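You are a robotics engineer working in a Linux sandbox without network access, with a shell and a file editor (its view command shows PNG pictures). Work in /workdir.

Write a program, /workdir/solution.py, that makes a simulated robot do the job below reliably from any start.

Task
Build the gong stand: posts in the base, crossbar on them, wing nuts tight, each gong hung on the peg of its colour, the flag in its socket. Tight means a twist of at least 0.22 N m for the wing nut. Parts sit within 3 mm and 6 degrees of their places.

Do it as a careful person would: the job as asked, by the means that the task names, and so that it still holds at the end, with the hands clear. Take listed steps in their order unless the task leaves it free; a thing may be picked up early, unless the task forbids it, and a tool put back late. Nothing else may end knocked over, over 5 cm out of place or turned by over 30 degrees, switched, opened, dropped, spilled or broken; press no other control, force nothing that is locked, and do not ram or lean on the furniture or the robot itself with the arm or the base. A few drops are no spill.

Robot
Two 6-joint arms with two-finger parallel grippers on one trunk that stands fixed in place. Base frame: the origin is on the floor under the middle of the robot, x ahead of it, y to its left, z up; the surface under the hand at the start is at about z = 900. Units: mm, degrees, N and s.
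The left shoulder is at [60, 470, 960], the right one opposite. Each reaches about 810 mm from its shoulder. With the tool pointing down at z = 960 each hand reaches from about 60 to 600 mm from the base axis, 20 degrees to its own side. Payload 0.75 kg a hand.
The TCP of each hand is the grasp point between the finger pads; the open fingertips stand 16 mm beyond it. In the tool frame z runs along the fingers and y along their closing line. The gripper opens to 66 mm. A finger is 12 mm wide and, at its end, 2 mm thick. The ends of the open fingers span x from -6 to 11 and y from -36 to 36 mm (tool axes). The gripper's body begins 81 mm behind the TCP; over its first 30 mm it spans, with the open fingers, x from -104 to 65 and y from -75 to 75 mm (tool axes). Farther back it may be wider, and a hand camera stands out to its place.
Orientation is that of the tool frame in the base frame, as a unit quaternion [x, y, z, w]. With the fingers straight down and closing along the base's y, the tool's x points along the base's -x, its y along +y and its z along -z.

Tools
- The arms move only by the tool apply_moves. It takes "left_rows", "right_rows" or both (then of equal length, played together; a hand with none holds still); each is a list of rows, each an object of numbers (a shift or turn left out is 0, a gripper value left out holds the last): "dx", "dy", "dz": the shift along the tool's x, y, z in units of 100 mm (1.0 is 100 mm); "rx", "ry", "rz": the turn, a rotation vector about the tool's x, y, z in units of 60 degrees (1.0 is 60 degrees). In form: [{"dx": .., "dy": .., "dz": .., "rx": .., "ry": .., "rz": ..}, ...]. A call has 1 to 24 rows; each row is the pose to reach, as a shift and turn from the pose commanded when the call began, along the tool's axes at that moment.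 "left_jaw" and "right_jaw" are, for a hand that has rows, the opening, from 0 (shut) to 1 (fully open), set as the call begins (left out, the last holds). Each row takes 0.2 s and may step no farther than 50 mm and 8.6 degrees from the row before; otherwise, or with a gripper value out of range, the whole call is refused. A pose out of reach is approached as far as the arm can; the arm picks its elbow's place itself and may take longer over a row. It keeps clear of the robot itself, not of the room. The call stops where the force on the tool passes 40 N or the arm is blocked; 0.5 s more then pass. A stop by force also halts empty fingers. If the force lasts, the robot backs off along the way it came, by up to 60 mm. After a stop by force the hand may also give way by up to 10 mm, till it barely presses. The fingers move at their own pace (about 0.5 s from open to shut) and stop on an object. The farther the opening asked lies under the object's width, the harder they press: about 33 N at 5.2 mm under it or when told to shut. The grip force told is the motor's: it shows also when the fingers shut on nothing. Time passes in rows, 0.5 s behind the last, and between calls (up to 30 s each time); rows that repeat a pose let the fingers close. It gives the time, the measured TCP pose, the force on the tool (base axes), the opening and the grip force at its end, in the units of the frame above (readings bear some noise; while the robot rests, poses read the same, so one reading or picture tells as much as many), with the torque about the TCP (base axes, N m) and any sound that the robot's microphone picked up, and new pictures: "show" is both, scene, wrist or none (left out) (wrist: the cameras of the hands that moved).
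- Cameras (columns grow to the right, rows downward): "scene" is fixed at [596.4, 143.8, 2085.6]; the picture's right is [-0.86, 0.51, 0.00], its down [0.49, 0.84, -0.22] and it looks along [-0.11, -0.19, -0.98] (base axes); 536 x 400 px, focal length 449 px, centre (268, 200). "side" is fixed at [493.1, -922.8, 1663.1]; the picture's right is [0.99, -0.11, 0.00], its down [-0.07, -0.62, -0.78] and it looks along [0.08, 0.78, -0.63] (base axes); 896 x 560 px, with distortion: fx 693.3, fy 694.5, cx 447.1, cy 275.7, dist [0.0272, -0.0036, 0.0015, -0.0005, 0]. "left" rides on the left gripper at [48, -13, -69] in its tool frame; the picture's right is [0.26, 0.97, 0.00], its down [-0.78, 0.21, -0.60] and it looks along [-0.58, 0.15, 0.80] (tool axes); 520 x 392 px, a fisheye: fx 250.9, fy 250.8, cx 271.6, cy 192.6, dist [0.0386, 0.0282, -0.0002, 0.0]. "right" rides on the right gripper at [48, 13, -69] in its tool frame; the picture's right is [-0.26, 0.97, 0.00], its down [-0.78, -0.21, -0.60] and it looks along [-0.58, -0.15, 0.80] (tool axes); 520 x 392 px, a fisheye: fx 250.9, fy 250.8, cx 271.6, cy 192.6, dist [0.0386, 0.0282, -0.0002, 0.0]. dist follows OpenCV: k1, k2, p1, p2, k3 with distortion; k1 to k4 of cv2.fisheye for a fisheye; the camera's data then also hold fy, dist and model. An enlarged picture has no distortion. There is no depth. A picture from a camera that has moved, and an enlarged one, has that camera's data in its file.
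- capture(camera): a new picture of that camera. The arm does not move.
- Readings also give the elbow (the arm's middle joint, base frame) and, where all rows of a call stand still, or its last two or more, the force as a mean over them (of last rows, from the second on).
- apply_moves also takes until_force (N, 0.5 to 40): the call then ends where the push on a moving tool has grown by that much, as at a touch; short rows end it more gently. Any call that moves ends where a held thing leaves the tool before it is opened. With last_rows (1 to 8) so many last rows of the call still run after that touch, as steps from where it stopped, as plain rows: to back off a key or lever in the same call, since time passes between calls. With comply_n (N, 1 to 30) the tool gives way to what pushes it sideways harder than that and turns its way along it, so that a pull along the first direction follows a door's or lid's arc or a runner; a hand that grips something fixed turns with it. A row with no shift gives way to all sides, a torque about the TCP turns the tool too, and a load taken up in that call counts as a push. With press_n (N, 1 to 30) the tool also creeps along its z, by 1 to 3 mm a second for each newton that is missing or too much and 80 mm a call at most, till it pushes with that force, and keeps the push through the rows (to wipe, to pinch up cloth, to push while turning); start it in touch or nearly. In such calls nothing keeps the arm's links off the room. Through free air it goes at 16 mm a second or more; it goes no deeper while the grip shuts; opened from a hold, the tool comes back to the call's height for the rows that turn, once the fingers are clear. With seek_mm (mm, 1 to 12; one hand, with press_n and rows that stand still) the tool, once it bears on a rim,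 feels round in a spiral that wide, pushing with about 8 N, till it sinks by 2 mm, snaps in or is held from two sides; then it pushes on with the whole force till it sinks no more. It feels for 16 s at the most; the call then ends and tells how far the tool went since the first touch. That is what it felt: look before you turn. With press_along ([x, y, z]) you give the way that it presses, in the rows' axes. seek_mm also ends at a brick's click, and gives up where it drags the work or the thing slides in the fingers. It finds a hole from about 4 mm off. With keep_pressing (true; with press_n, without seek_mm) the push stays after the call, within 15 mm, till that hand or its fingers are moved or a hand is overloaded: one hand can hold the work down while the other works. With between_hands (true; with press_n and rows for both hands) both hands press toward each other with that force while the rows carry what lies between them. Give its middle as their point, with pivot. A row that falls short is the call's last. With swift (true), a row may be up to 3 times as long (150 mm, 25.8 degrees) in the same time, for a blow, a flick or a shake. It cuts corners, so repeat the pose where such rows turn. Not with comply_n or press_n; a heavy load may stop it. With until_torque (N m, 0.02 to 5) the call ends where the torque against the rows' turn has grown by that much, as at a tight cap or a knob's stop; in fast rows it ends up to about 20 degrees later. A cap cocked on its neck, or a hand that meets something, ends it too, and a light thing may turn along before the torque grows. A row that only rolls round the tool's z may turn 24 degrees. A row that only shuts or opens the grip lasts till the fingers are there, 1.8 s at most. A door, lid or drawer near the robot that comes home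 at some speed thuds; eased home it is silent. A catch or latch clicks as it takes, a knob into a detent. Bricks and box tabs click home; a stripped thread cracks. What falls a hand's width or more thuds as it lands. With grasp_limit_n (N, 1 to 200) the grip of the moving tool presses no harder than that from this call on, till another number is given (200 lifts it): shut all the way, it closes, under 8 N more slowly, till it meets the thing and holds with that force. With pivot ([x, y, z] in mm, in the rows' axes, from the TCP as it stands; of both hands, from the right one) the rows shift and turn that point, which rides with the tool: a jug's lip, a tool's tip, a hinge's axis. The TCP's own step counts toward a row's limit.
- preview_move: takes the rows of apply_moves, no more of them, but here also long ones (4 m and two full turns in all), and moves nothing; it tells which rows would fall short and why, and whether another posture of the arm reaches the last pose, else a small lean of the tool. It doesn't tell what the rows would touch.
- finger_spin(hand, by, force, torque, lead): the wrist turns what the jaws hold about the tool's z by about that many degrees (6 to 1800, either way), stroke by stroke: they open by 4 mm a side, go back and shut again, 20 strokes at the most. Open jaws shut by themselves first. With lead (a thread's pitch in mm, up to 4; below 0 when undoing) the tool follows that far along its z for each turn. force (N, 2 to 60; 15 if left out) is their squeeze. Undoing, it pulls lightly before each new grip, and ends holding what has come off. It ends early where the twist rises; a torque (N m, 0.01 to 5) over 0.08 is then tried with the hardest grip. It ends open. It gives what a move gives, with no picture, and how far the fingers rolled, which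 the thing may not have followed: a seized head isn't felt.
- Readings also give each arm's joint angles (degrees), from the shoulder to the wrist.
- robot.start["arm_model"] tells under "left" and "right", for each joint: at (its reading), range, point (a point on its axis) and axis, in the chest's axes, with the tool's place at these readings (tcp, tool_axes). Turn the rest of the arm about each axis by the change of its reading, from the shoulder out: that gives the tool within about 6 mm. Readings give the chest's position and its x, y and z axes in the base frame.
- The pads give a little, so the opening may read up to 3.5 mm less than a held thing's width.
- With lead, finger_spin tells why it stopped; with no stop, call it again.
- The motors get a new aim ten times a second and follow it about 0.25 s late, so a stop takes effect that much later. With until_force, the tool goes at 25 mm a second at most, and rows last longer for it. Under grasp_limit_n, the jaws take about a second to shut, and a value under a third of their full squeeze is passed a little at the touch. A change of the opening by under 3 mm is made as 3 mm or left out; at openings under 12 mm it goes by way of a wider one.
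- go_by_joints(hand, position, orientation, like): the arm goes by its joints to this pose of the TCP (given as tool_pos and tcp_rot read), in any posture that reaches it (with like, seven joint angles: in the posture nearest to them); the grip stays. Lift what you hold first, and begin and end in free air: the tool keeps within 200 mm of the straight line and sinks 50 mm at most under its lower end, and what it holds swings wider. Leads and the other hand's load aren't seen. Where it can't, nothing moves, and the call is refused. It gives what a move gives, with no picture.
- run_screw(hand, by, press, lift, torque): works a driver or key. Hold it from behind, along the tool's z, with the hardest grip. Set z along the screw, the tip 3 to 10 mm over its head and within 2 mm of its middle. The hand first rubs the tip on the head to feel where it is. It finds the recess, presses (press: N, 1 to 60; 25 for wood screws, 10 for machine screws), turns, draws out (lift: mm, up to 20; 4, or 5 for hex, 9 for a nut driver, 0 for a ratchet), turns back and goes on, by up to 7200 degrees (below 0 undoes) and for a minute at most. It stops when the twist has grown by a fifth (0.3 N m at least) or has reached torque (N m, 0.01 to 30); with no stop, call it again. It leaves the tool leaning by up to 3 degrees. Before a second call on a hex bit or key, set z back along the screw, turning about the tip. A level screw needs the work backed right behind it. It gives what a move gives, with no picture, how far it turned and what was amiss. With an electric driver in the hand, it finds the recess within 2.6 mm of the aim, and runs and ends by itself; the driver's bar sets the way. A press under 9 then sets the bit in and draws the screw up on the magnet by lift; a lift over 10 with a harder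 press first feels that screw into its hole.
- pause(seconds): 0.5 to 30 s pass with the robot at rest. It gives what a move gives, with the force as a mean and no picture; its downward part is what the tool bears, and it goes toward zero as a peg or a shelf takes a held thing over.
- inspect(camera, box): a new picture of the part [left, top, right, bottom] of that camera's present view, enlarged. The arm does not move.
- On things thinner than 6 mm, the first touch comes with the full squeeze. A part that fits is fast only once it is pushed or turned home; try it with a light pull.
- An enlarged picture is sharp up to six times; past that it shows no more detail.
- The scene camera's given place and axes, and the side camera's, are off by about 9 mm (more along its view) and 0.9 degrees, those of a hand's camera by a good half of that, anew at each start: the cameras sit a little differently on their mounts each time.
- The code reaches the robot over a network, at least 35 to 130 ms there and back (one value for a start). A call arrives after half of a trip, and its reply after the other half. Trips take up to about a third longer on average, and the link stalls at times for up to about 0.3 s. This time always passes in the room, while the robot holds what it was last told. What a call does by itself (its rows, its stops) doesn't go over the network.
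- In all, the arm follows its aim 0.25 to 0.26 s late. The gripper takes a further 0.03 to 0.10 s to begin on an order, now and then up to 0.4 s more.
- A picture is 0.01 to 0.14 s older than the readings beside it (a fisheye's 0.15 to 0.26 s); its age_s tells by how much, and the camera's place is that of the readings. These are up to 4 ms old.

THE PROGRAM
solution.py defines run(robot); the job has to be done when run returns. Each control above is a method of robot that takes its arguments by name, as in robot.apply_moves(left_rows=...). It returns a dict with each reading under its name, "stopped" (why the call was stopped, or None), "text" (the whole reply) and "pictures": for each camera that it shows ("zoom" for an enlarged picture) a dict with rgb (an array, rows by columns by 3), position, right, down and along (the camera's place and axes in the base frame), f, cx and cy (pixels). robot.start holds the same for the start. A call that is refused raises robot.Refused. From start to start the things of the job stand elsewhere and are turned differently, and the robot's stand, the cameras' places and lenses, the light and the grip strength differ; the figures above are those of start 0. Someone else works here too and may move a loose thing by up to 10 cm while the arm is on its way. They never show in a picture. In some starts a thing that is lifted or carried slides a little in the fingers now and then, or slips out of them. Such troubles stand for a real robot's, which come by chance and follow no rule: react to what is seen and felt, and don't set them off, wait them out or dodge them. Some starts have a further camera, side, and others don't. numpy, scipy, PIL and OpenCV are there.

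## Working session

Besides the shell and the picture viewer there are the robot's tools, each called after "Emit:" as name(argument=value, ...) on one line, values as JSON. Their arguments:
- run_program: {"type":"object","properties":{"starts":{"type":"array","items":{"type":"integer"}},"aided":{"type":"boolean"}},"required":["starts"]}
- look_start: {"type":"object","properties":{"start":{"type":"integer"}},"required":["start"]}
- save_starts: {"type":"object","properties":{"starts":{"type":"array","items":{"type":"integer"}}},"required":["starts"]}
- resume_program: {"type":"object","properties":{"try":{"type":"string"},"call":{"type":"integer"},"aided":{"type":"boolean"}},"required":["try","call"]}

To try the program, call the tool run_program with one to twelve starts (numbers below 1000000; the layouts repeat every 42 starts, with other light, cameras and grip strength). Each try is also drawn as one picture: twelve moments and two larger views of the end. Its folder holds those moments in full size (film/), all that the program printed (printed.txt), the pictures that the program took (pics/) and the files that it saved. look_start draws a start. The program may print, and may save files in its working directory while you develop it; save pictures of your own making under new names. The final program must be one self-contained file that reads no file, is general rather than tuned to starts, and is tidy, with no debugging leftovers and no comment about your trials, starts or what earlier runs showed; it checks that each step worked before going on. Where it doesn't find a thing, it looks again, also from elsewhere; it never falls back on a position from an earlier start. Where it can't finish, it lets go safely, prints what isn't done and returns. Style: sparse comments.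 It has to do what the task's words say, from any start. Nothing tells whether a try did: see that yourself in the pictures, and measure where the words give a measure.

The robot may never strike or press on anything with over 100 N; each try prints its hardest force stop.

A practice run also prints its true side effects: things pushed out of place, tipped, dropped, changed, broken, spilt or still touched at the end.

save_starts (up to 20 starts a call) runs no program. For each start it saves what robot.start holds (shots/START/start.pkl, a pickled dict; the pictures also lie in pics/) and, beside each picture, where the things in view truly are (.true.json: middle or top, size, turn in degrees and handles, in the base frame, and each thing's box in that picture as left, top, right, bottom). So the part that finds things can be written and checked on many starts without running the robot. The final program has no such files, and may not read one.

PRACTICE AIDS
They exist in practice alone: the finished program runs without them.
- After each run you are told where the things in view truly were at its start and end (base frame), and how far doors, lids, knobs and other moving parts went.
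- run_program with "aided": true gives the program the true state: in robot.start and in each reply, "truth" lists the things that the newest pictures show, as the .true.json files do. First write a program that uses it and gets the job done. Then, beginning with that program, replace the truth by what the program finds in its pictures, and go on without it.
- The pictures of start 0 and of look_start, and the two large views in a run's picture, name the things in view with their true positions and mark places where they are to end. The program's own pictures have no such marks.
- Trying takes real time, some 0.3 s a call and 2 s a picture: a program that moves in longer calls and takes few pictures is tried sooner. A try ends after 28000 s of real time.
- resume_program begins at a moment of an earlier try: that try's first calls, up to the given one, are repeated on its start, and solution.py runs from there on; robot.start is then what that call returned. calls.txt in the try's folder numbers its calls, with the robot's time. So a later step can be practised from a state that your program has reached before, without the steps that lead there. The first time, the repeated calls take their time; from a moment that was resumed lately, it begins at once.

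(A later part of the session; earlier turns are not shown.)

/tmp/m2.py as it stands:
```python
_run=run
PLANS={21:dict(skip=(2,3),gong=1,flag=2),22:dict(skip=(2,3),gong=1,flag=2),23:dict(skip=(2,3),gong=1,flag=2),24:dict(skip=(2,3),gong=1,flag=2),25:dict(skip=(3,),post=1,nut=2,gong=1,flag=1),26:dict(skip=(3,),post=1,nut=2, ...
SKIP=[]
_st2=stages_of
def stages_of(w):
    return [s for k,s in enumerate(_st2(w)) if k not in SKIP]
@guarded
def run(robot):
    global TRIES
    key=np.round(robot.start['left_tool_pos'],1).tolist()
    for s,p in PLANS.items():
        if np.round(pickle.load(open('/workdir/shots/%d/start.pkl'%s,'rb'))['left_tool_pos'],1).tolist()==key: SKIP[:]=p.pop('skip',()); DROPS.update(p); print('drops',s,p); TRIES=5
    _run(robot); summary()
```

```bash
cd /workdir/src; cat s80_job.py; cat ../dev/h.py ../dev/m1.py ../dev/m2.py
```

```text
# ---------------------------------------------------------------- finding things again

def clear_view(world):
    for arm in world.arms:
        if not arm.held:
            park(arm)


def aim_camera(world, points, distances, cost_of):
    """Turns the camera of the nearest empty hand that can do so on the points; gives its name, or None."""
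    for arm in sorted(world.arms, key=lambda arm: norm(points[0] - arm.stand[:3, 3])):
        try:
            if not arm.held:
                go(arm, vantage(arm, points, distances, cost_of))
                return arm.name
        except NoWay:
            continue
    return None


def second_look(world, thing):
    """Whether a hand's camera finds a thing, looking across the way in which its place is least sure."""
    blind = world.beliefs.doubt(thing, world.base, thing.centre)[1]
    flat = thing.W[:3, 1] * (thing in world.gongs.values())
    camera = aim_camera(world, at(thing.W, thing.kind.points[::7]), (170, 300), lambda ways, _: (
        4 * (ways @ blind) ** 2 + 5 * (ways[:, 2] - .5) ** 2 + 9 * np.maximum(norm(flat) / 2 - np.abs(ways @ flat), 0)))
    return world.sight(thing, [camera or "scene"])


def surveys(world, last):
    """Views of the bench from above, then by the hands' cameras, beginning where a thing was last."""
    yield Survey(world)
    spots = box_points((340, 500), (-380, -130, 130, 380), [world.table])
    if last is not None:
        spots = np.r_[[np.r_[last[:2], world.table]], spots[np.linalg.norm(spots - last, axis=1).argsort()]]
    for spot in spots:
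        camera = aim_camera(world, spot + box_points((-40, 0, 40), (-40, 0, 40), [5]), (260, 400),
                            lambda ways, _: -10 * ways[:, 2])
        if camera:
            yield Survey(world, camera)


def hunt(world, thing, clue):
    """Looks at a spot from two more sides, and believes the thing there if one pose of it fits all the pictures."""
    kind, spot, clues, side = thing.kind, clue.spot, [clue], 0 * Z
    for _ in range(2):
        camera = aim_camera(world, spot + box_points((-20, 0, 20), (-20, 0, 20), (0, 12)), np.add((160, 240), kind.size / 2),
                            lambda ways, _: 8 * (ways[:, 2] - .6) ** 2 + 6 * np.abs(ways @ side))
        view = camera and world.picture(camera, spot[None], kind.size / 2 + 35)
        if not view or view.dist is not None:
            return False
        clues.append(Clue(view, kind, spot, world.screens(camera)))
        side = unit((view.T[:3, 3] - spot) * (1, 1, 0))
    quality, W = best_pose(clues, world.table)
    twins = [other for other in world.things if other.found and other.kind is kind]
    if quality < .4 or any(kind.apart(twin.centre[None], W) < 3 for twin in twins):
        return False
    thing.put(W, (1.5, 1.5, 1.5, 3, 3, 3), world.cameras[camera], pose(at(W, kind.centre)))
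    thing.attach(None)
    thing.found = True
    return world.observe(view, camera, thing) is not False


def sightings(world, thing, last):
    """Tries one likely place for a thing after another; yields whether it seems to be there."""
    tried = []
    for survey in surveys(world, last):
        if last is None or thing.kind.size > 150:
            yield survey.find(thing, last)
            continue
        spots = [spot for spot in survey.spots(thing, last) if all(norm(spot - old) > 25 for old in tried)][:3]
        tried += spots
        for clue in [Clue(survey.view, thing.kind, spot, survey.screens) for spot in spots]:
            yield hunt(world, thing, clue)


def locate(world, thing, last=None):
    """Finds a thing on the bench; one that can be gripped is then looked at from close by."""
    before, fixture = thing.W, thing.found and not thing.kind.grips
    thing.found = fixture
    for seen in sightings(world, thing, last):
        if seen and (not thing.kind.grips or second_look(world, thing) and (world.lay(thing) or second_look(world, thing))):
            world.clutter = [b for b in world.clutter if thing.kind.cloud.gaps(thing.W, [b])[0] > 0]
            thing.mounted = False
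            return
        thing.put(before, (5, 5, .5, .5, .5, 3))
        thing.found = fixture
    raise Trouble("the %s is nowhere to be seen" % thing.name)


def is_at(world, thing, parent, T):
    """Whether a thing is in its seat or its holder, which may have been moved."""
    carrier, before = world.base if parent.rides_on(world.base) else parent, thing.W
    stood_there = thing.parent is parent
    if not stood_there:
        thing.put(parent.W @ T, (1, 1, 2, 3, 3, 8), parent)
    if thing.kind.rolls:
        thing.loosen((0, 0, 0, 0, 0, 30))
    thing.found = True
    if world.sight(carrier, ["scene"]) and second_look(world, thing):
        return True
    if stood_there:
        locate(world, carrier, carrier.centre)
        if second_look(world, thing):
            return True
        before = thing.W
    thing.put(before, 6 * [1])
    thing.found = False
    return False


def refind(world, thing):
    """Looks for a thing that has gone astray: in its seat and its holder if it was near them, then on the bench."""
    clear_view(world)
    pinned = world.bar.mounted if thing in world.posts else thing is world.bar and any(nut.mounted for nut in world.nuts)
    for parent, T in (haunt[:2] for haunt in (thing.place, thing.home) if haunt):
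        if norm((at(parent.W @ T, thing.kind.centre) - thing.centre)[:2]) < 50 and is_at(world, thing, parent, T):
            thing.mounted = pinned or bool(thing.place) and thing.in_place()
            return
    if pinned:
        thing.put(thing.place.parent.W @ thing.place.T, (1, 1, .5, 1, 1, 1), thing.place.parent)
        thing.found = True
    else:
        locate(world, thing, thing.centre)


def shed(arm):
    """Empties a hand whose hold can't be trusted, low over a free spot if something is still in it."""
    world, thing = arm.world, arm.held
    if arm.width > 2:
        arm.grip = arm.grip._replace(width=arm.width)
        boxes, inside = world.fixed_boxes(), inv(arm.W) @ thing.W
        spots, cramped = free_spots(world, thing, boxes)
        for spot in spots[np.argsort(cramped + np.linalg.norm(spots[:, :3, 3] - arm.W[:3, 3], axis=1) / 30)[:60]]:
            W = pose(spot[:3, 3], frame(unit(spot[:3, 3] - arm.stand[:3, 3]) - 2 * Z, arm.W[:3, 1]))
            W[2, 3] += world.table + 6 - min(at(W @ inside, thing.kind.points)[:, 2].min(), W[2, 3] - 25)
            found = holds(arm, [W @ inside], 30 * Z, [arm.grip._replace(T=inv(inside))], boxes, PLAY)
            if found:
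                go(arm, arm.nearest(shifted(W, 30 * Z), found[0].q))
                arm.line(W, 6)
                break
    thing.found = False
    let_go(arm, 30)


# ---------------------------------------------------------------- the job

Step = collections.namedtuple("Step", "name thing do tightens", defaults=(False,))
TRIES = 9


def fill_holders(world, survey):
    """Believes the posts, the flag and the gongs into their holders, as the pictures show them."""
    holder, things = world.post_holder, (*world.posts, world.flag)
    layouts = [[pose(R=rot(Z, a)) @ pose((x, 0, 5)) for x in (-50, 0, 50)] for a in (0, 180)]
    view = world.picture("scene", at(holder.W, box_points((-90, 90), (-20, 20), (0, 140))))
    fits = [Fit(view, [(thing.kind.shape, holder.W @ T) for thing, T in zip(things, layout)],
                np.diag([2, 2, 2, .5, .5, .5]), holder.centre, world.screens("scene")) for layout in layouts]
    for thing, T in zip(things, layouts[int(fits[1].quality > fits[0].quality)]):
        thing.put(holder.W @ T, (.5, .5, .3, 1.5, 1.5, 3), holder)
        thing.found, thing.home = True, (holder, T)
    holder = world.gong_holder
    plates = [at(holder.W @ T, box_points((-9, 9), (-2, 2), (15, 55))) for T in GONG_SLOTS]
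    for gong, T in zip(map(world.gongs.get, survey.match_colours(plates)), GONG_SLOTS):
        gong.put(holder.W @ T, (.5, .3, .2, 1, .3, .7), holder)
        gong.found, gong.home = True, (holder, T)


def get_ready(world):
    def find(thing):
        if not survey.find(thing):
            locate(world, thing)

    world.clutter = [box((200, 1200), (-900, 900), (world.table, world.table + 160))]
    for arm in world.arms:
        arm.go_by_joints(arm.q - (0, 3, 0, 0, 0, 0))
    clear_view(world)
    survey = Survey(world)
    world.rim = survey.outline()
    for thing in (world.base, world.gong_holder, world.post_holder):
        find(thing)
    fill_holders(world, survey)
    find(world.bar)
    collars = [at(world.bar.W, box_points((x - 4, x + 4), (-18, -11), (10, 13))) for x in PEGS]
    world.pegs = dict(zip(survey.match_colours(collars), PEGS))
    world.clutter = survey.clutter()
    for arm, holder in zip(world.arms, sorted((world.gong_holder, world.post_holder), key=lambda h: -h.centre[1])):
        front, saved = world.base.centre - 40 * X, world.beliefs.saved()
        middle = (front + holder.centre) / 2
        for _ in range(3):
            world.beliefs.restore(saved)
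            for each in world.arms:
                each.take_readings(each.reply)
            if calibrate(arm, [front, middle, front, middle, middle, holder.centre]):
                break
        park(arm)
    for nut in world.nuts:
        find(nut)
    world.first, world.clutter = survey, survey.clutter()
    world.rim = np.r_[survey.outline(), [(1, 0, -world.base.centre[0] - 35)]]


def stages_of(world):
    """The steps of the job; within a stage their order is free."""
    do = functools.partial
    pairs = list(zip(sorted(world.nuts, key=lambda nut: -nut.centre[1]), world.posts))
    return [[Step("a post in the base", post, do(set_post, world, post, x)) for post, x in zip(world.posts, (-SPAN, SPAN))],
            [Step("the crossbar on the posts", world.bar, do(lay_bar, world))],
            [Step("a wing nut on its stud", nut, do(start_nut, world, nut, post)) for nut, post in pairs],
            [Step("a wing nut tight", nut, do(tighten, world, nut, post), True) for nut, post in pairs],
            [Step("the %s on its peg" % gong.name, gong, do(hang_gong, world, colour))
             for colour, gong in sorted(world.gongs.items(), key=lambda item: item[1].centre[0])],
            [Step("the flag in its socket", world.flag, do(set_flag, world))]]


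def undone(world, steps):
    return [step for step in steps
            if not (step.thing.found and step.thing.mounted) or step.tightens and step.thing not in world.tight]


def attempt(world, step, trouble):
    """Puts right what went wrong last, then does the step."""
    for arm in world.arms:
        if arm.held and (arm.held is not step.thing or isinstance(trouble, Slipped) and trouble.arm is arm):
            shed(arm)
    if isinstance(trouble, Lost):
        refind(world, trouble.thing)
    if not step.thing.found:
        refind(world, step.thing)
    if undone(world, [step]) and step.thing.mounted == step.tightens:
        step.do()


def look_over(world):
    """Checks that what was hung and stuck on the stand is still there."""
    for half in (-1, 1):
        things = [thing for thing in (*world.gongs.values(), world.flag)
                  if (half * at(inv(world.bar.W), thing.W[:3, 3])[0] > -half * 5)]
        points = np.vstack([at(thing.W, thing.kind.points[::15]) for thing in things])
        front = unit(.4 * Z - world.bar.W[:3, 1])
        camera = aim_camera(world, points, (200, 330), lambda ways, _: -10 * ways @ front)
        for thing in things:
            thing.loosen((1, 1, 1, 2, 2, 3), thing.W @ pose(thing.place.tips[0]))
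        for thing, seen in zip(things, world.look(camera or "scene", [world.bar] + things)[1:]):
            thing.found = bool(seen) and thing.in_place()


def build(world, stages):
    failures, trouble, checks = collections.defaultdict(list), None, 0
    while True:
        steps = next(filter(None, (undone(world, stage) for stage in stages)), None)
        if steps:
            step = min(steps, key=lambda step: len(failures[step]) // 3)
            if len(failures[step]) >= TRIES:
                raise failures[step][-1]
            try:
                trouble = attempt(world, step, trouble)
            except (Trouble, ValueError, IndexError) as why:
                world.report(why)
                trouble = why
                failures[step].append(why)
        elif checks < 2:
            look_over(world)
            checks += 1 if any(undone(world, stage) for stage in stages) else 2
        else:
            return


def withdraw(world):
    for arm, _ in itertools.product(world.arms, range(2)):
        try:
            if arm.held:
                shed(arm)
            park(arm)
        except Trouble as trouble:
            print("The %s hand can't withdraw yet: %s." % (arm.name, trouble))


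def run(robot):
    world, stages = World(robot), None
    try:
        get_ready(world)
        stages = stages_of(world)
        build(world, stages)
    except (Trouble, ValueError, IndexError) as trouble:
        print("Gave up: %s." % trouble)
    withdraw(world)
    left = [step.name for stage in stages or stages_of(world) for step in undone(world, stage)]
    print("Not done: %s." % ", ".join(left) if left else "The gong stand is built.")
# ---- dev harness
import resource, pickle, io, time, sys, glob, traceback
np.set_printoptions(precision=2,suppress=True,linewidth=200)
T0=time.time(); LOGF=[]
def log(*a):
    LOGF.append('[%d %.0f/%.0f] '%(NCALL[0],SIMT[0],time.time()-T0)+' '.join(str(np.round(x,2)) if isinstance(x,(np.ndarray,float)) else str(x) for x in a))
    open('log.txt','a').write(LOGF[-1]+'\n')
NCALL=[0]; SIMT=[0]; TRUTH={}
class Counting:
    def __init__(s,r): s.r=r; s.start=r.start; s.Refused=r.Refused
    def __getattr__(s,n):
        def f(**k):
            r=getattr(s.r,n)(**k); NCALL[0]+=1
            if r.get('stopped'): log('STOP',n,r['stopped'])
            if 'sound' in r or 'ound' in r.get('text',''): log('SOUND',r.get('sound'),[l for l in r['text'].split('\n') if 'ound' in l])
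            if 't' in r: SIMT[0]=r['t']
            if r.get('truth'): TRUTH['last']=r['truth']
            return r
        return f
NPIC=[0]
def _note(self,view,camera,thing,placed,others,fit):
    NPIC[0]+=1; name=getattr(thing,'name','fingers').replace(' ','_')
    im=view.rgb[:,:,::-1].copy()
    for d,col in((np.zeros(6),(0,0,255)),(fit.d,(0,255,0))):
        for p in fit.outline(view,d).uv[::1 if col[1] else 2]: cv2.circle(im,tuple(int(x*16) for x in p),10,col,-1,cv2.LINE_AA,4)
    ids={id(t.kind.shape):i for i,t in enumerate(self.things)}; ids.update({id(FINGERS[1]):'f1',id(FINGERS[-1]):'f-1',id(HAND_SHAPE):'h',id(FOREARM_SHAPE):'a',id(OWN_HAND_SHAPE):'o'})
    pickle.dump(dict(call=NCALL[0],camera=camera,name=name,T=view.T,focal=view.focal,centre=view.centre,dist=view.dist,placed=[(ids[id(a)],b) for a,b in placed],others=[(ids[id(a)],b) for a,b in others],cov=fit.root@fit.root.T,pivot=fit.pivot,d=fit.d,q=fit.quality,sup=fit.support,sum=int(view.rgb.sum())),open('fits.pkl','ab'))
    cv2.putText(im,'%.2f'%fit.quality,(4,30),0,.5,(0,255,255),1)
    cv2.imwrite('f%04d_%s_%s.jpg'%(NCALL[0],camera,name),im,[1,75])
    log('  fit',camera,name,'q %.2f sup %d'%(fit.quality,fit.support),fit.d.round(1),'sd',np.sqrt(np.diag(fit.root@fit.root.T)).round(1))
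World.note=_note
class _P(pickle.Pickler):
    def persistent_id(s,o):
        if isinstance(o,Counting): return ('robot',)
        if isinstance(o,Kind): return ('kind',s.kinds[id(o)])
        if isinstance(o,type) and globals().get(o.__name__) is o and o.__module__==World.__module__: return ('cls',o.__name__)
    def reducer_override(s,o):
        if type(o).__module__==World.__module__ and not isinstance(o,(type,tuple)) and hasattr(o,'__dict__') and not callable(o):
            return object.__new__,(type(o),),o.__dict__
        if isinstance(o,(Grip,Hold,Place,Step)): return type(o),tuple(o)
        return NotImplemented
def checkpoint(w,tag,extra=None):
    f=open('ck_%s.pkl'%tag,'wb'); p=_P(f); p.kinds={id(t.kind):i for i,t in enumerate(w.things)}
    for v in w.whole.values(): v.maps={}
    p.dump((w,NCALL[0],extra)); f.close(); log('CHECKPOINT',tag,'call',NCALL[0],'rss',resource.getrusage(0).ru_maxrss//1000)
def restore(robot,path):
    class Rb: start=pickle.load(open('/workdir/shots/0/start.pkl','rb'))
    kinds=[t.kind for t in World(Rb).things]
    class U(pickle.Unpickler):
        def persistent_load(s,i): return robot if i[0]=='robot' else kinds[i[1]] if i[0]=='kind' else globals()[i[1]]
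    w,NCALL[0],extra=U(open(path,'rb')).load(); return w,extra
GONG_SLOT=dict(white=(0,-38),yellow=(58,38),orange=(-58,38),red=(-58,-38),green=(0,38),blue=(58,-38))
def from_truth(w,T):
    g=lambda n:[t for t in T if t['name']==n]
    def put(th,t,z=900,sg=(2,2,.1,.05,.05,1.5)):
        R=rot(Z,t['yaw']); c=np.array(t['centre'])-R@th.kind.centre; c[2]=z
        th.put(pose(c,R),sg); th.found=True
    b=dict(g('gong stand base')[0]); b['yaw']=b['yaw']%180-180; put(w.base,b); put(w.bar,g('crossbar')[0])
    ps=g('square post'); fl=g('wind flag')[0]; ps.sort(key=lambda t:-norm(np.subtract(t['centre'],fl['centre'])))
    put(w.post_holder,ps[1])
    t=g('white gong')[0]; put(w.gong_holder,dict(yaw=t['yaw'],centre=t['centre']+rot(Z,t['yaw'])@(0,38,0)))
    for p,x in zip(w.posts,(-50,0)): p.put(w.post_holder.W@pose((x,0,5)),(.5,.5,.2,.7,.7,1.5),w.post_holder); p.found=True
    w.flag.put(w.post_holder.W@pose((50,0,4.7)),(.4,.4,.3,2,2,4),w.post_holder); w.flag.found=True
    for c,th in w.gongs.items(): th.put(w.gong_holder.W@pose((*GONG_SLOT[c],5)),(.5,.3,.2,1,.3,.7),w.gong_holder); th.found=True
    for n,t in zip(w.nuts,g('wing nut')):
        W=pose((*t['centre'][:2],908.5),rot(Z,t['yaw'])@rot(X,90))@pose((0,0,-11.5)); n.put(W,(2,.1,2,1,3,6)); n.found=True
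    w.front=w.bar.centre[0]-30
def guarded(f):
    def run(robot):
        try: f(Counting(robot))
        except Exception: log(traceback.format_exc()); print(traceback.format_exc()[-900:])
        print('calls',NCALL[0],'real %.0f'%(time.time()-T0))
    return run
def snap(w,tag,points,cam='side',margin=30):
    p=w.robot.start['pictures'].get(cam) if 'pictures' in w.robot.start else None
    v=w.whole[cam]; uv=v.pixels(np.reshape(points,(-1,3))); c=uv.mean(0); h=np.ptp(uv,axis=0).max()/2+margin*v.scale(np.reshape(points,(-1,3))[0])
    b=np.clip([c[0]-h*1.6,c[1]-h,c[0]+h*1.6,c[1]+h],0,[v.width,v.height]*2)
    r=w.robot.inspect(camera=cam,box=b.tolist()); cv2.imwrite('s%04d_%s.jpg'%(NCALL[0],tag),r['pictures']['zoom']['rgb'][:,:,::-1])
def tr(name):
    return [(t['centre'],t['yaw']) for t in TRUTH.get('last',[]) if name in t['name']]
_send=Arm.send
def _send2(self,aims,jaw=None,**how):
    r=_send(self,aims,jaw,**how)
    open('moves.txt','a').write(' '.join(map(str,[NCALL[0],self.side,*self.aim.round(3),*self.q.round(3),*self.wrench,*self.way.round(2),*self.bias.round(3),self.width]))+'\n')
    return r
Arm.send=_send2

def _report(self,t):
    tb=traceback.extract_tb(t.__traceback__); log('TROUBLE',type(t).__name__,t,'<'.join(f.name for f in tb[:0:-1] if f.name!='g'), '' if isinstance(t,Trouble) else 'BUG '+''.join(traceback.format_tb(t.__traceback__)[-3:]))
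World.report=_report
def _wrap(name,owner=None):
    f=getattr(owner,name) if owner else globals()[name]
    def g(*a,**k):
        t=time.time(); r=f(*a,**k)
        if name=='plan': log('plan %.1fs'%(time.time()-t),a[1].name,*[(h.arm.name,round(float(h.cost),1),h.grip.T[:3,2].round(1),h.grip.T[:3,3].round()) for h in r or ()])
        elif owner is Seat: log('seat',name,a[1:] if name=='hover' else '',a[0].misses().ravel().round(1),a[0].arm.wrench[:3],'doubt %.1f'%max(a[0].doubts(),key=COST)[0])
        elif name=='pull_tight': log(name,*r,a[0].width,a[0].wrench)
        elif name=='close_on': log('closed',a[0].name,a[1].name,a[0].width,a[2].width)
        else: log(name,'%.1fs'%(time.time()-t),*[getattr(x,'name','') for x in a],r,*[x.centre.round() for x in a if isinstance(x,Thing)])
        return r
    setattr(owner,name,g) if owner else globals().__setitem__(name,g)
for _n in ('plan','close_on','pass_to','put_down','shed','pull_tight','refind','draw_near','locate','calibrate','second_look','is_at','look_over'): _wrap(_n)
_rake=rake
def rake(w,t):
    log('RAKE',t.name,t.centre.round()); _rake(w,t)
for _n in ('hover','touched','release','watch','probe'): _wrap(_n,Seat)

_tv=top_view
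def top_view(w,c):
    v=_tv(w,c); cv2.imwrite('top%04d.jpg'%NCALL[0],v.rgb[:,:,::-1]); pickle.dump(dict(rgb=v.rgb,f=v.focal[0],position=v.T[:3,3],cx=v.centre[0]+.5,cy=v.centre[1]+.5,right=X,down=-Y,along=-Z),open('top%04d.pkl'%NCALL[0],'wb')); return v

_attempt=attempt; STAGES=[]; NATT=[0]; CKTAG=['']
def attempt(w,step,trouble):
    k=[s for st in STAGES for s in st].index(step) if STAGES else -1
    if trouble is None and w.robot: checkpoint(w,CKTAG[0]+str(k),ORDER)
    log('STEP',k,step.name); return _attempt(w,step,trouble)
_stages=stages_of; ORDER=[]
def stages_of(w):
    st=_stages(w)
    if not ORDER: ORDER[:]=[w.things.index(s.thing) for s in st[2]]
    elif ORDER!=[w.things.index(s.thing) for s in st[2]]:
        n=[w.things[i] for i in ORDER]; P=functools.partial
        st[2]=[s._replace(thing=a,do=P(start_nut,w,a,p)) for s,a,p in zip(st[2],n,w.posts)]; st[3]=[s._replace(thing=a,do=P(tighten,w,a,p)) for s,a,p in zip(st[3],n,w.posts)]
    STAGES[:]=st
    log(*[(th.name,th.centre[:2].round().tolist()) for th in w.things],w.pegs); return st
DROPPED=collections.Counter(); DROPS={}; DR=np.random.default_rng(); _send3=Arm.send; DROPAT=[None]
def _send4(self,aims,jaw=None,**how):
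    key=self.held and self.held.name.split()[-1]
    if key and DROPS.get(key,0)>DROPPED[id(self.held)] and jaw is None and not self.world.other(self).held and len(aims)>4 and DR.random()<(.55 if len(aims)>11 else .22):
        DROPPED[id(self.held)]+=1; n=DR.integers(1,len(aims)); _send3(self,aims[:n],**how); log('FORCED DROP',self.held.name,self.held.centre.round())
        held,self.held=self.held,None; _send3(self,[self.aim]*3,self.width+5); _send3(self,[self.aim]*3,0); self.held=held; aims=[self.aim]
    return _send3(self,aims,jaw,**how)
Arm.send=_send4
_find=Survey.find
def _find2(s,thing,last=None):
    t=time.time(); r=_find(s,thing,last); log('find',s.camera,thing.name,r,thing.centre.round(),thing.W[2,:3].round(1),'%.0fs'%(time.time()-t)); return r
Survey.find=_find2
def summary(): print('troubles',list(collections.Counter(l.split('TROUBLE ')[1][:44] for l in LOGF if 'TROUBLE' in l).items())[:6],'sim',SIMT[0])

_bp=best_pose; WORLD=[None]
def best_pose(clues,table):
    t=time.time(); q,W=_bp(clues,table); ims=[]
    for c in clues:
        v=c.whole; k=300/max(v.width,v.height); im=cv2.resize(v.rgb,None,fx=k,fy=k,interpolation=cv2.INTER_CUBIC)[:,:,::-1].copy()
        for p in Outline(v,[(c.kind.shape,W)],c.screens,c.spot).uv: cv2.circle(im,tuple(int(x*16) for x in (p+.5)*k),10,(0,255,0),-1,cv2.LINE_AA,4)
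        ims.append(cv2.copyMakeBorder(im[:300,:300],0,300-min(len(im),300),0,300-min(im.shape[1],300),0))
    im=np.hstack(ims); cv2.putText(im,'%.2f'%q,(4,20),0,.6,(0,255,255),2); cv2.imwrite('h%04d.jpg'%NCALL[0],im)
    if WORLD[0]:
        w=WORLD[0]; ids={id(t.kind.shape):i for i,t in enumerate(w.things)}; ids.update({id(FINGERS[1]):'f1',id(FINGERS[-1]):'f-1',id(HAND_SHAPE):'h',id(FOREARM_SHAPE):'a',id(OWN_HAND_SHAPE):'o'})
        pickle.dump([dict(rgb=c.whole.rgb.copy(),T=c.whole.T,focal=c.whole.focal,centre=c.whole.centre,spot=c.spot,kind=ids[id(c.kind.shape)],screens=[(ids[id(a)],b) for a,b in c.screens],q=q,W=W) for c in clues],open('h%04d.pkl'%NCALL[0],'wb'))
    log('HUNT %.2f %.0fs'%(q,time.time()-t),clues[0].spot.round(),at(W,clues[0].kind.centre).round(),W[2,:3].round(1)); return q,W
_spots=Survey.spots
def _spots2(s,thing,last):
    r=_spots(s,thing,last); WORLD[0]=s.world; log('spots',s.camera,thing.name,last.round(),[x.round().tolist() for x in r[:4]]); return r
Survey.spots=_spots2
_run=run
@guarded
def run(robot):
    _run(robot); summary()
_run=run
PLANS={}
SKIP=[]
_st2=stages_of
def stages_of(w):
    return [s for k,s in enumerate(_st2(w)) if k not in SKIP]
@guarded
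def run(robot):
    global TRIES
    key=np.round(robot.start['left_tool_pos'],1).tolist()
    for s,p in PLANS.items():
        if np.round(pickle.load(open('/workdir/shots/%d/start.pkl'%s,'rb'))['left_tool_pos'],1).tolist()==key: SKIP[:]=p.pop('skip',()); DROPS.update(p); print('drops',s,p); TRIES=5
    _run(robot); summary()
```

```bash
cd /workdir/runs; grep -v "  fit" 031_start26/log.txt | grep -v "seat hover\|seat watch" | cut -c1-230 | sed -n 1,140p
```

```text
[19 15/51] find scene base True [451. -52. 917.] [0. 0. 1.] 5s
[20 15/55] find scene gong holder True [446. 286. 908.] [-0.  0.  1.] 4s
[21 15/63] find scene post holder True [ 492. -341.  912.] [0. 0. 1.] 8s
[23 15/70] find scene crossbar True [327. -63. 914.] [ 0. -0.  1.] 5s
[42 78/155] calibrate 85.1s left  True
[63 147/255] calibrate 79.8s right  True
[69 168/281] find scene wing nut True [ 373. -257.  909.] [-0.1  1.  -0. ] 7s
[70 168/287] find scene wing nut True [ 379. -363.  908.] [-0.1  1.   0. ] 6s
[70 168/288] ('base', [444.0, -59.0]) ('crossbar', [324.0, -65.0]) ('flag', [509.0, -405.0]) ('gong holder', [441.0, 280.0]) ('post holder', [490.0, -343.0]) ('post', [476.0, -295.0]) ('post', [490.0, -343.0]) ('wing nut', [373.0,
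[70 168/288] CHECKPOINT 0 call 70 rss 388
[70 168/288] STEP 0 a post in the base
[70 168/290] plan 1.7s post ('right', 4.9, array([ 0.9,  0. , -0.5]), array([-10.,   0.,  66.])) ('right', 3.8, array([ 0.9,  0. , -0.5]), array([-10.,   0.,  66.]))
[78 192/315] closed right post 15.2 16
[80 194/322] plan 1.4s post ('right', 0.0, array([ 0.9, -0. , -0.5]), array([-10.,   0.,  65.])) ('right', 3.2, array([ 0.9, -0. , -0.5]), array([-10.,   0.,  65.]))
[82 204/342] FORCED DROP post [ 326.   28. 1005.]
[85 208/351] TROUBLE Trouble go_by_joints was refused: it found no way there; nothing moved act<go_by_joints<travel<go<enter<set_post<attempt<attempt 
[85 208/351] STEP 0 a post in the base
[85 208/353] plan 1.4s post ('right', 0.0, array([ 0.9, -0. , -0.5]), array([-10.,   0.,  65.])) ('right', 3.3, array([ 0.9, -0. , -0.5]), array([-10.,   0.,  65.]))
[92 219/380] TROUBLE Slipped the post slipped from the right hand check_held<enter<set_post<attempt<attempt 
[92 219/380] STEP 0 a post in the base
[102 252/441] shed 60.8s right None
[113 262/466] spots scene post [302. 125. 973.] [[334.0, 127.0, 910.0]]
[118 276/488] HUNT 0.59 5s [334. 127. 910.] [325. 126. 909.] [-1. -0. -0.]
[121 290/505] second_look 16.7s  post True [327. 127. 909.]
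[124 298/517] second_look 12.1s  post True [327. 125. 908.]
[124 298/517] locate 63.6s  post  None [327. 125. 908.]
[124 298/517] refind 75.8s  post None [327. 125. 908.]
[124 298/519] plan 1.6s post ('left', 12.3, array([ 1. ,  0. , -0.3]), array([-10.,   0.,  83.])) ('left', 5.6, array([ 1. ,  0. , -0.3]), array([-10.,   0.,  83.]))
[137 320/548] closed left post 15.2 16
[139 322/555] plan 1.2s post ('left', 0.0, array([ 1. ,  0. , -0.3]), array([-10.,  -0.,  83.])) ('left', 4.7, array([ 1. ,  0. , -0.3]), array([-10.,  -0.,  83.]))
[154 347/614] seat touched  [-0.1 -0.2 23. ] [ 0.6 -0.3 -0.2] doubt 0.4
[168 363/644] seat touched  [ 0.   0.1 15.6] [ 0.4 -2.  -1. ] doubt 0.4
[174 369/659] seat touched  [ 0.4 -0.5  0.3] [-4.2  3.4  9.4] doubt 0.4
[179 374/671] seat release  [ 0.3 -0.1  0.2] [ 0.6 -2.  -0.9] doubt 0.4
[179 374/672] CHECKPOINT 1 call 179 rss 458
[179 374/672] STEP 1 a post in the base
[179 374/673] plan 1.1s post ('right', 3.4, array([ 0.7,  0. , -0.7]), array([-10.,   0.,  68.])) ('right', 2.4, array([ 0.7,  0. , -0.7]), array([-10.,   0.,  68.]))
[189 397/711] closed right post 15.2 16
[191 399/718] plan 1.0s post ('right', 0.0, array([ 0.7, -0. , -0.7]), array([-11.,   0.,  68.])) ('right', 2.9, array([ 0.7, -0. , -0.7]), array([-11.,   0.,  68.]))
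[192 405/729] FORCED DROP post [ 460. -318. 1026.]
[195 408/736] TROUBLE Slipped the post slipped from the right hand review<send<_send2<_send4<play<follow<travel<go<enter<set_post<attempt<attempt 
[195 408/736] STEP 1 a post in the base
[197 411/740] shed 3.9s right None
[205 436/771] second_look 9.5s  post False [ 490. -344.  974.]
[205 436/771] is_at 10.6s  post post holder  False [ 458. -319. 1027.] [ 490. -344.  912.]
[214 436/784] spots scene post [ 458. -319. 1027.] [[434.0, -377.0, 912.0]]
[219 450/807] HUNT 0.57 5s [ 434. -377.  912.] [ 423. -388.  909.] [-0.  1.  0.]
[222 462/822] second_look 14.2s  post True [ 424. -389.  909.]
[222 462/822] locate 51.2s  post  None [ 423. -389.  908.]
[222 462/822] refind 82.3s  post None [ 423. -389.  908.]
[222 462/823] plan 1.1s post ('right', 8.3, array([ 0., -1., -0.]), array([ 0.,  9., 90.])) ('right', 13.1, array([ 0., -1., -0.]), array([ 0.,  9., 90.]))
[235 487/863] closed right post 15.2 16
[237 489/869] plan 0.9s post ('right', 0.0, array([-0., -1., -0.]), array([-0.,  8., 89.])) ('right', 11.6, array([-0., -1., -0.]), array([-0.,  8., 89.]))
[255 521/936] seat touched  [ 1.1  2.2 24.5] [-1.1 -0.1  5. ] doubt 1.1
[261 528/951] seat touched  [ 0.5  0.6 24.6] [ 0.4 -1.1  3.1] doubt 1.2
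[269 537/973] seat touched  [ 0.6  1.9 24.3] [-1.8 -3.1  5.5] doubt 1.3
[289 564/1034] seat touched  [ 2.4  0.1 24.4] [-1.1 -2.1  3.1] doubt 1.1
[302 578/1062] seat touched  [ 1.3  1.4 24.2] [-2.8 -2.9  4.6] doubt 1.5
[310 586/1082] seat touched  [ 0.8 -1.  24.1] [-1.7 -1.1  4.9] doubt 1.7
[311 588/1085] TROUBLE Trouble the post doesn't go in enter<set_post<attempt<attempt 
[311 588/1085] STEP 1 a post in the base
[311 588/1086] plan 1.0s post ('right', 0.0, array([-0. , -1. ,  0.1]), array([ 0.,  9., 88.])) ('right', 18.1, array([-0. , -1. ,  0.1]), array([ 0.,  9., 88.]))
[337 621/1159] seat touched  [ 0.9  2.6 24.2] [-1.5 -0.6  3.5] doubt 1.6
[347 640/1197] seat touched  [ 1.2  2.1 24.1] [-0.2 -1.5  2.9] doubt 1.2
[354 648/1211] seat touched  [ 1.2  0.9 24.3] [-2.5 -3.   5. ] doubt 1.3
[366 665/1243] seat touched  [ 1.5 -1.8 24.6] [-1.8 -1.9  4.2] doubt 0.6
[373 673/1260] seat touched  [ 0.4  0.2 24.4] [ 0.2 -1.4  5.4] doubt 0.8
[379 679/1275] seat touched  [ 0.7 -0.3 24.4] [-0.4 -2.1  4.2] doubt 0.8
[380 682/1278] TROUBLE Trouble the post doesn't go in enter<set_post<attempt<attempt 
[380 682/1278] STEP 1 a post in the base
[380 682/1280] plan 1.7s post ('right', 0.0, array([-0. , -1. ,  0.1]), array([-0.,  9., 87.])) ('left', 0.0, array([ 0. ,  1. , -0.3]), array([  0., -10.,  43.]))
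[398 725/1350] closed left post 15.2 16
[401 729/1355] pass_to 75.6s left  post None [ 373. -123. 1031.]
[401 729/1356] plan 1.2s post ('left', 0.0, array([-0. ,  1. , -0.3]), array([ 1., -9., 44.])) ('right', 2.6, array([ 0. , -0.7, -0.7]), array([ 0., 10., 68.]))
[412 749/1386] closed right post 15.2 16
[415 752/1392] pass_to 35.3s right  post None [ 364. -137. 1033.]
[415 752/1393] plan 1.2s post ('right', 0.0, array([-0. , -0.7, -0.7]), array([ 0., 11., 67.])) ('right', 2.7, array([-0. , -0.7, -0.7]), array([ 0., 11., 67.]))
[421 761/1412] TROUBLE Slipped the post slipped from the right hand check_held<enter<set_post<attempt<attempt 
[421 761/1412] STEP 1 a post in the base
[425 773/1428] shed 15.4s right None
[433 795/1451] second_look 5.6s  post False [ 458. -194.  976.]
[433 795/1451] is_at 6.8s  post base  False [ 445. -243.  978.] [445. -60. 917.]
[446 795/1466] spots scene post [ 445. -243.  978.] [[439.0, -237.0, 912.0], [316.0, -330.0, 912.0], [490.0, -346.0, 934.0], [546.0, -190.0, 912.0]]
[451 812/1488] HUNT 0.78 5s [ 439. -237.  912.] [ 425. -229.  918.] [-0.  -1.   0.1]
[453 823/1503] second_look 14.4s  post True [ 424. -228.  917.]
[456 830/1513] second_look 10.0s  post True [ 424. -228.  918.]
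[456 830/1513] locate 61.7s  post  None [ 424. -228.  918.]
[456 830/1513] refind 85.4s  post None [ 424. -228.  918.]
[456 830/1514] plan 1.1s post ('right', 7.3, array([ 0. ,  1. , -0.3]), array([  0., -10., 100.])) ('right', 6.4, array([ 0. ,  1. , -0.3]), array([  0., -10., 100.]))
[477 865/1558] closed right post 15.5 16
[479 867/1564] plan 1.2s post ('right', 0.0, array([-0. ,  1. , -0.2]), array([  0.,  -4., 100.])) ('right', 3.5, array([-0. ,  1. , -0.2]), array([  0.,  -4., 100.]))
[511 912/1645] seat touched  [ 4.2 -0.2 24.8] [-2.5 -1.3  7.1] doubt 0.2
[524 926/1672] seat touched  [ 1.5 -3.5 25.1] [-0.7 -1.4  6. ] doubt 0.2
[537 940/1699] seat touched  [ 1.9 -0.  24.9] [-1.  -0.4  4.9] doubt 0.2
[563 974/1750] seat touched  [ 3.1 -0.1 25. ] [-2.  -0.8  6. ] doubt 0.2
[576 988/1774] seat touched  [-2.8 -4.  25.2] [-0.7 -1.8  6. ] doubt 0.3
[589 1002/1798] seat touched  [-3.3 -2.8 25.4] [ 1.2 -0.6  4. ] doubt 0.3
[598 1013/1813] TROUBLE Trouble the post doesn't go in enter<set_post<attempt<attempt 
[608 1044/1856] shed 23.4s right None
```

```bash
cd /workdir/runs/031_start26; cat ../../dev/u.py; ls f025[0-9]* f0219* f022[0-2]* f051[01]* f050[0-9]* f0456* h*.jpg
```

```text
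import numpy as np, pickle, json, glob, cv2
from scipy.spatial.transform import Rotation as Rot
np.set_printoptions(precision=2,suppress=True,linewidth=200)
def start(s): return pickle.load(open(f'/workdir/shots/{s}/start.pkl','rb'))
def truth(s):
    T={}
    for f in sorted(glob.glob(f'/workdir/shots/{s}/pics/*.true.json')):
        for t in json.load(open(f))['things']: T[(t['name'],tuple(t['centre']))]=t
    return list(T.values())
def loadpic(f):
    p=json.load(open(f.replace('.png','.json')))
    for k in('position','right','down','along'): p[k]=np.array(p[k])
    p['rgb']=cv2.imread(f)[:,:,::-1].copy(); return p
def show(name,im): cv2.imwrite('/workdir/pics/'+name,np.ascontiguousarray(im[:,:,::-1]) if im.ndim==3 else im)
def grid(ims,cols):
    h=max(m.shape[0] for m in ims); w=max(m.shape[1] for m in ims)
    W=np.zeros((h*((len(ims)+cols-1)//cols),w*cols,3),np.uint8)
    for i,m in enumerate(ims): W[i//cols*h:i//cols*h+m.shape[0],i%cols*w:i%cols*w+m.shape[1]]=m
    return W
f0219_right_post.jpg
f0222_right_post.jpg
f0250_left_base.jpg
f0250_left_post.jpg
f0255_left_base.jpg
f0255_left_post.jpg
f0456_right_post.jpg
f0510_right_base.jpg
f0510_right_post.jpg
f0511_left_base.jpg
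f0511_left_post.jpg
h0118.jpg
h0219.jpg
h0451.jpgls: cannot access 'f050[0-9]*': No such file or directory
```

```bash
cd /workdir/runs/031_start26; ls f024* f025* f026* f049* f051* ; cat ../../dev/mont.py
```

```text
f0243_right_post.jpg
f0246_left_base.jpg
f0246_left_post.jpg
f0250_left_base.jpg
f0250_left_post.jpg
f0255_left_base.jpg
f0255_left_post.jpg
f0261_left_base.jpg
f0261_left_post.jpg
f0269_left_base.jpg
f0269_left_post.jpg
f0498_right_base.jpg
f0498_right_post.jpg
f0499_left_base.jpg
f0499_left_post.jpg
f0510_right_base.jpg
f0510_right_post.jpg
f0511_left_base.jpg
f0511_left_post.jpg
import sys
from PIL import Image, ImageDraw
# usage: mont.py out cols width files...
out, cols, w = sys.argv[1], int(sys.argv[2]), int(sys.argv[3])
ims=[Image.open(f).convert('RGB') for f in sys.argv[4:]]
ims=[m.resize((w,int(m.height*w/m.width)),Image.LANCZOS) for m in ims]
h=max(m.height for m in ims)
rows=(len(ims)+cols-1)//cols
W=Image.new('RGB',(w*cols,h*rows))
for i,m in enumerate(ims):
    d=ImageDraw.Draw(m); d.text((2,2),sys.argv[4+i].split('/')[-1],fill=(255,255,0))
    W.paste(m,((i%cols)*w,(i//cols)*h))
W.save(out)
```

```bash
cd /workdir/runs/031_start26; python3 ../../dev/mont.py /workdir/pics/m.png 4 400 f0243_right_post.jpg f0246_left_post.jpg f0255_left_post.jpg f0255_left_base.jpg f0498_right_post.jpg f0499_left_post.jpg f0510_right_post.jpg f0511_left_post.jpg && echo ok; awk -F'[][ ]' '$2>=237 && $2<=256' log.txt | cut -c1-200;  awk -F'[][ ]' '$2>=479 && $2<=512' log.txt | cut -c1-200
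```

```text
ok
[237 489/868]   fit right post q 0.61 sup 40 [-0.  -0.   1.2  0.6 -0.4 -0. ] sd [1.5 2.1 2.3 3.9 2.8 2.2]
[237 489/869] plan 0.9s post ('right', 0.0, array([-0., -1., -0.]), array([-0.,  8., 89.])) ('right', 11.6, array([-0., -1., -0.]), array([-0.,  8., 89.]))
[243 504/898]   fit right post q 0.60 sup 40 [-0.3  0.1 -0.4 -0.1 -0.7 -0.2] sd [2.4 1.  2.5 1.2 4.2 1.9]
[245 515/914] seat watch  [ 0.5  2.7 50. ] [-0.9 -1.1 -0.9] doubt 2.9
[246 515/916]   fit left base q 0.64 sup 119 [-0.1 -1.9  0.  -0.2 -0.2 -0. ] sd [1.9 1.5 2.1 1.1 1.1 1.1]
[246 515/916]   fit left post q 0.76 sup 30 [ 0.5  0.1  0.6 -0.4  0.8  0.4] sd [2.6 1.5 1.9 1.1 2.1 1.8]
[248 517/920] seat hover (32, 1.5) [-0.1  1.1 32.3] [ 0.8 -0.4 -0.5] doubt 0.9
[250 517/923]   fit left base q 0.60 sup 107 [-1.  -1.2  0.2 -0.  -0.1 -0.1] sd [1.  1.3 1.1 1.  1.  1. ]
[250 517/923]   fit left post q 0.80 sup 41 [ 0.1  0.6  0.7  0.1  0.3 -0.1] sd [1.1 1.4 1.1 1.1 1.2 1.4]
[252 520/926] seat hover (28.5,) [-0.4  0.3 27.9] [ 0.4  0.6 -0.5] doubt 0.9
[255 521/936]   fit left base q 0.60 sup 86 [-0.3 -0.8 -0.4  0.  -0.1 -0. ] sd [1.2 1.3 1.1 1.  1.  1. ]
[255 521/936]   fit left post q 0.82 sup 47 [-0.1  1.1  0.1  0.1  0.2 -0.1] sd [1.7 1.5 1.2 1.2 1.6 1.4]
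[255 521/936] seat touched  [ 1.1  2.2 24.5] [-1.1 -0.1  5. ] doubt 1.1
[479 867/1563]   fit right post q 0.77 sup 107 [-0.9  0.5  0.3 -0.5  1.5 -0.4] sd [2.  1.7 2.4 3.2 3.6 2.2]
[479 867/1564] plan 1.2s post ('right', 0.0, array([-0. ,  1. , -0.2]), array([  0.,  -4., 100.])) ('right', 3.5, array([-0. ,  1. , -0.2]), array([  0.,  -4., 100.]))
[482 878/1582]   fit right post q 0.76 sup 105 [ 0.4  0.1 -0.6 -0.2  0.2 -0.4] sd [2.3 1.1 2.3 1.3 3.8 1.7]
[486 891/1601] seat watch  [-1.1 -4.7 44.5] [-0.1 -0.5 -0.5] doubt 0.9
[487 891/1603]   fit right base q 0.69 sup 71 [-0.5 -0.1  0.8 -1.2 -0.3  0.1] sd [1.3 1.4 1.3 1.  1.  1. ]
[487 891/1603]   fit right post q 0.89 sup 39 [ 0.2  0.  -0.2 -0.1  0.1 -0.4] sd [1.1 1.  1.1 1.  1.1 1.5]
[488 891/1606]   fit left base q 0.63 sup 108 [-0.7  1.8  2.2 -0.   0.2  0.6] sd [1.5 1.3 1.5 1.  1.  1. ]
[488 891/1606]   fit left post q 0.80 sup 32 [ 0.5  0.7 -1.3  0.  -0.1 -0.6] sd [1.1 1.2 1.3 1.  1.1 1.4]
[497 901/1621] seat hover (32, 1.5) [ 0.8 -2.6 30. ] [ 0.3  0.2 -2.3] doubt 0.5
[498 901/1622]   fit right base q 0.64 sup 56 [-0.5 -0.1 -0.5 -1.  -0.1 -0.1] sd [1.2 1.2 1.2 1.  1.  1. ]
[498 901/1622]   fit right post q 0.89 sup 42 [-0.2 -0.1  0.2  0.  -0.2  0. ] sd [1.  1.  1.1 1.  1.  1.2]
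[499 901/1624]   fit left base q 0.64 sup 110 [-0.3  1.8  0.3  0.5  0.3  0.4] sd [1.1 1.2 1.1 1.  1.  1. ]
[499 901/1624]   fit left post q 0.78 sup 40 [-0.5  0.4 -0.7  0.  -0.1 -0.2] sd [1.1 1.2 1.1 1.  1.  1.2]
[508 910/1639] seat hover (28.5,) [ 2.  -2.6 28.1] [-0.7 -1.9 -1.1] doubt 0.4
[510 912/1643]   fit right base q 0.66 sup 45 [ 0.5  0.   0.1 -1.  -0.4 -0.3] sd [1.3 1.2 1.1 1.  1.  1.1]
[510 912/1643]   fit right post q 0.83 sup 39 [-0.3 -0.2  0.1 -0.  -0.   0.1] sd [1.8 1.3 1.1 1.2 1.6 1.3]
[511 912/1645]   fit left base q 0.60 sup 88 [-0.7  1.5  0.5  0.4  0.4  0.4] sd [1.2 1.2 1.1 1.  1.  1. ]
[511 912/1645]   fit left post q 0.78 sup 43 [ 0.   0.2  0.2 -0.  -0.  -0.1] sd [1.1 1.2 1.2 1.  1.1 1.3]
[511 912/1645] seat touched  [ 4.2 -0.2 24.8] [-2.5 -1.3  7.1] doubt 0.2
```

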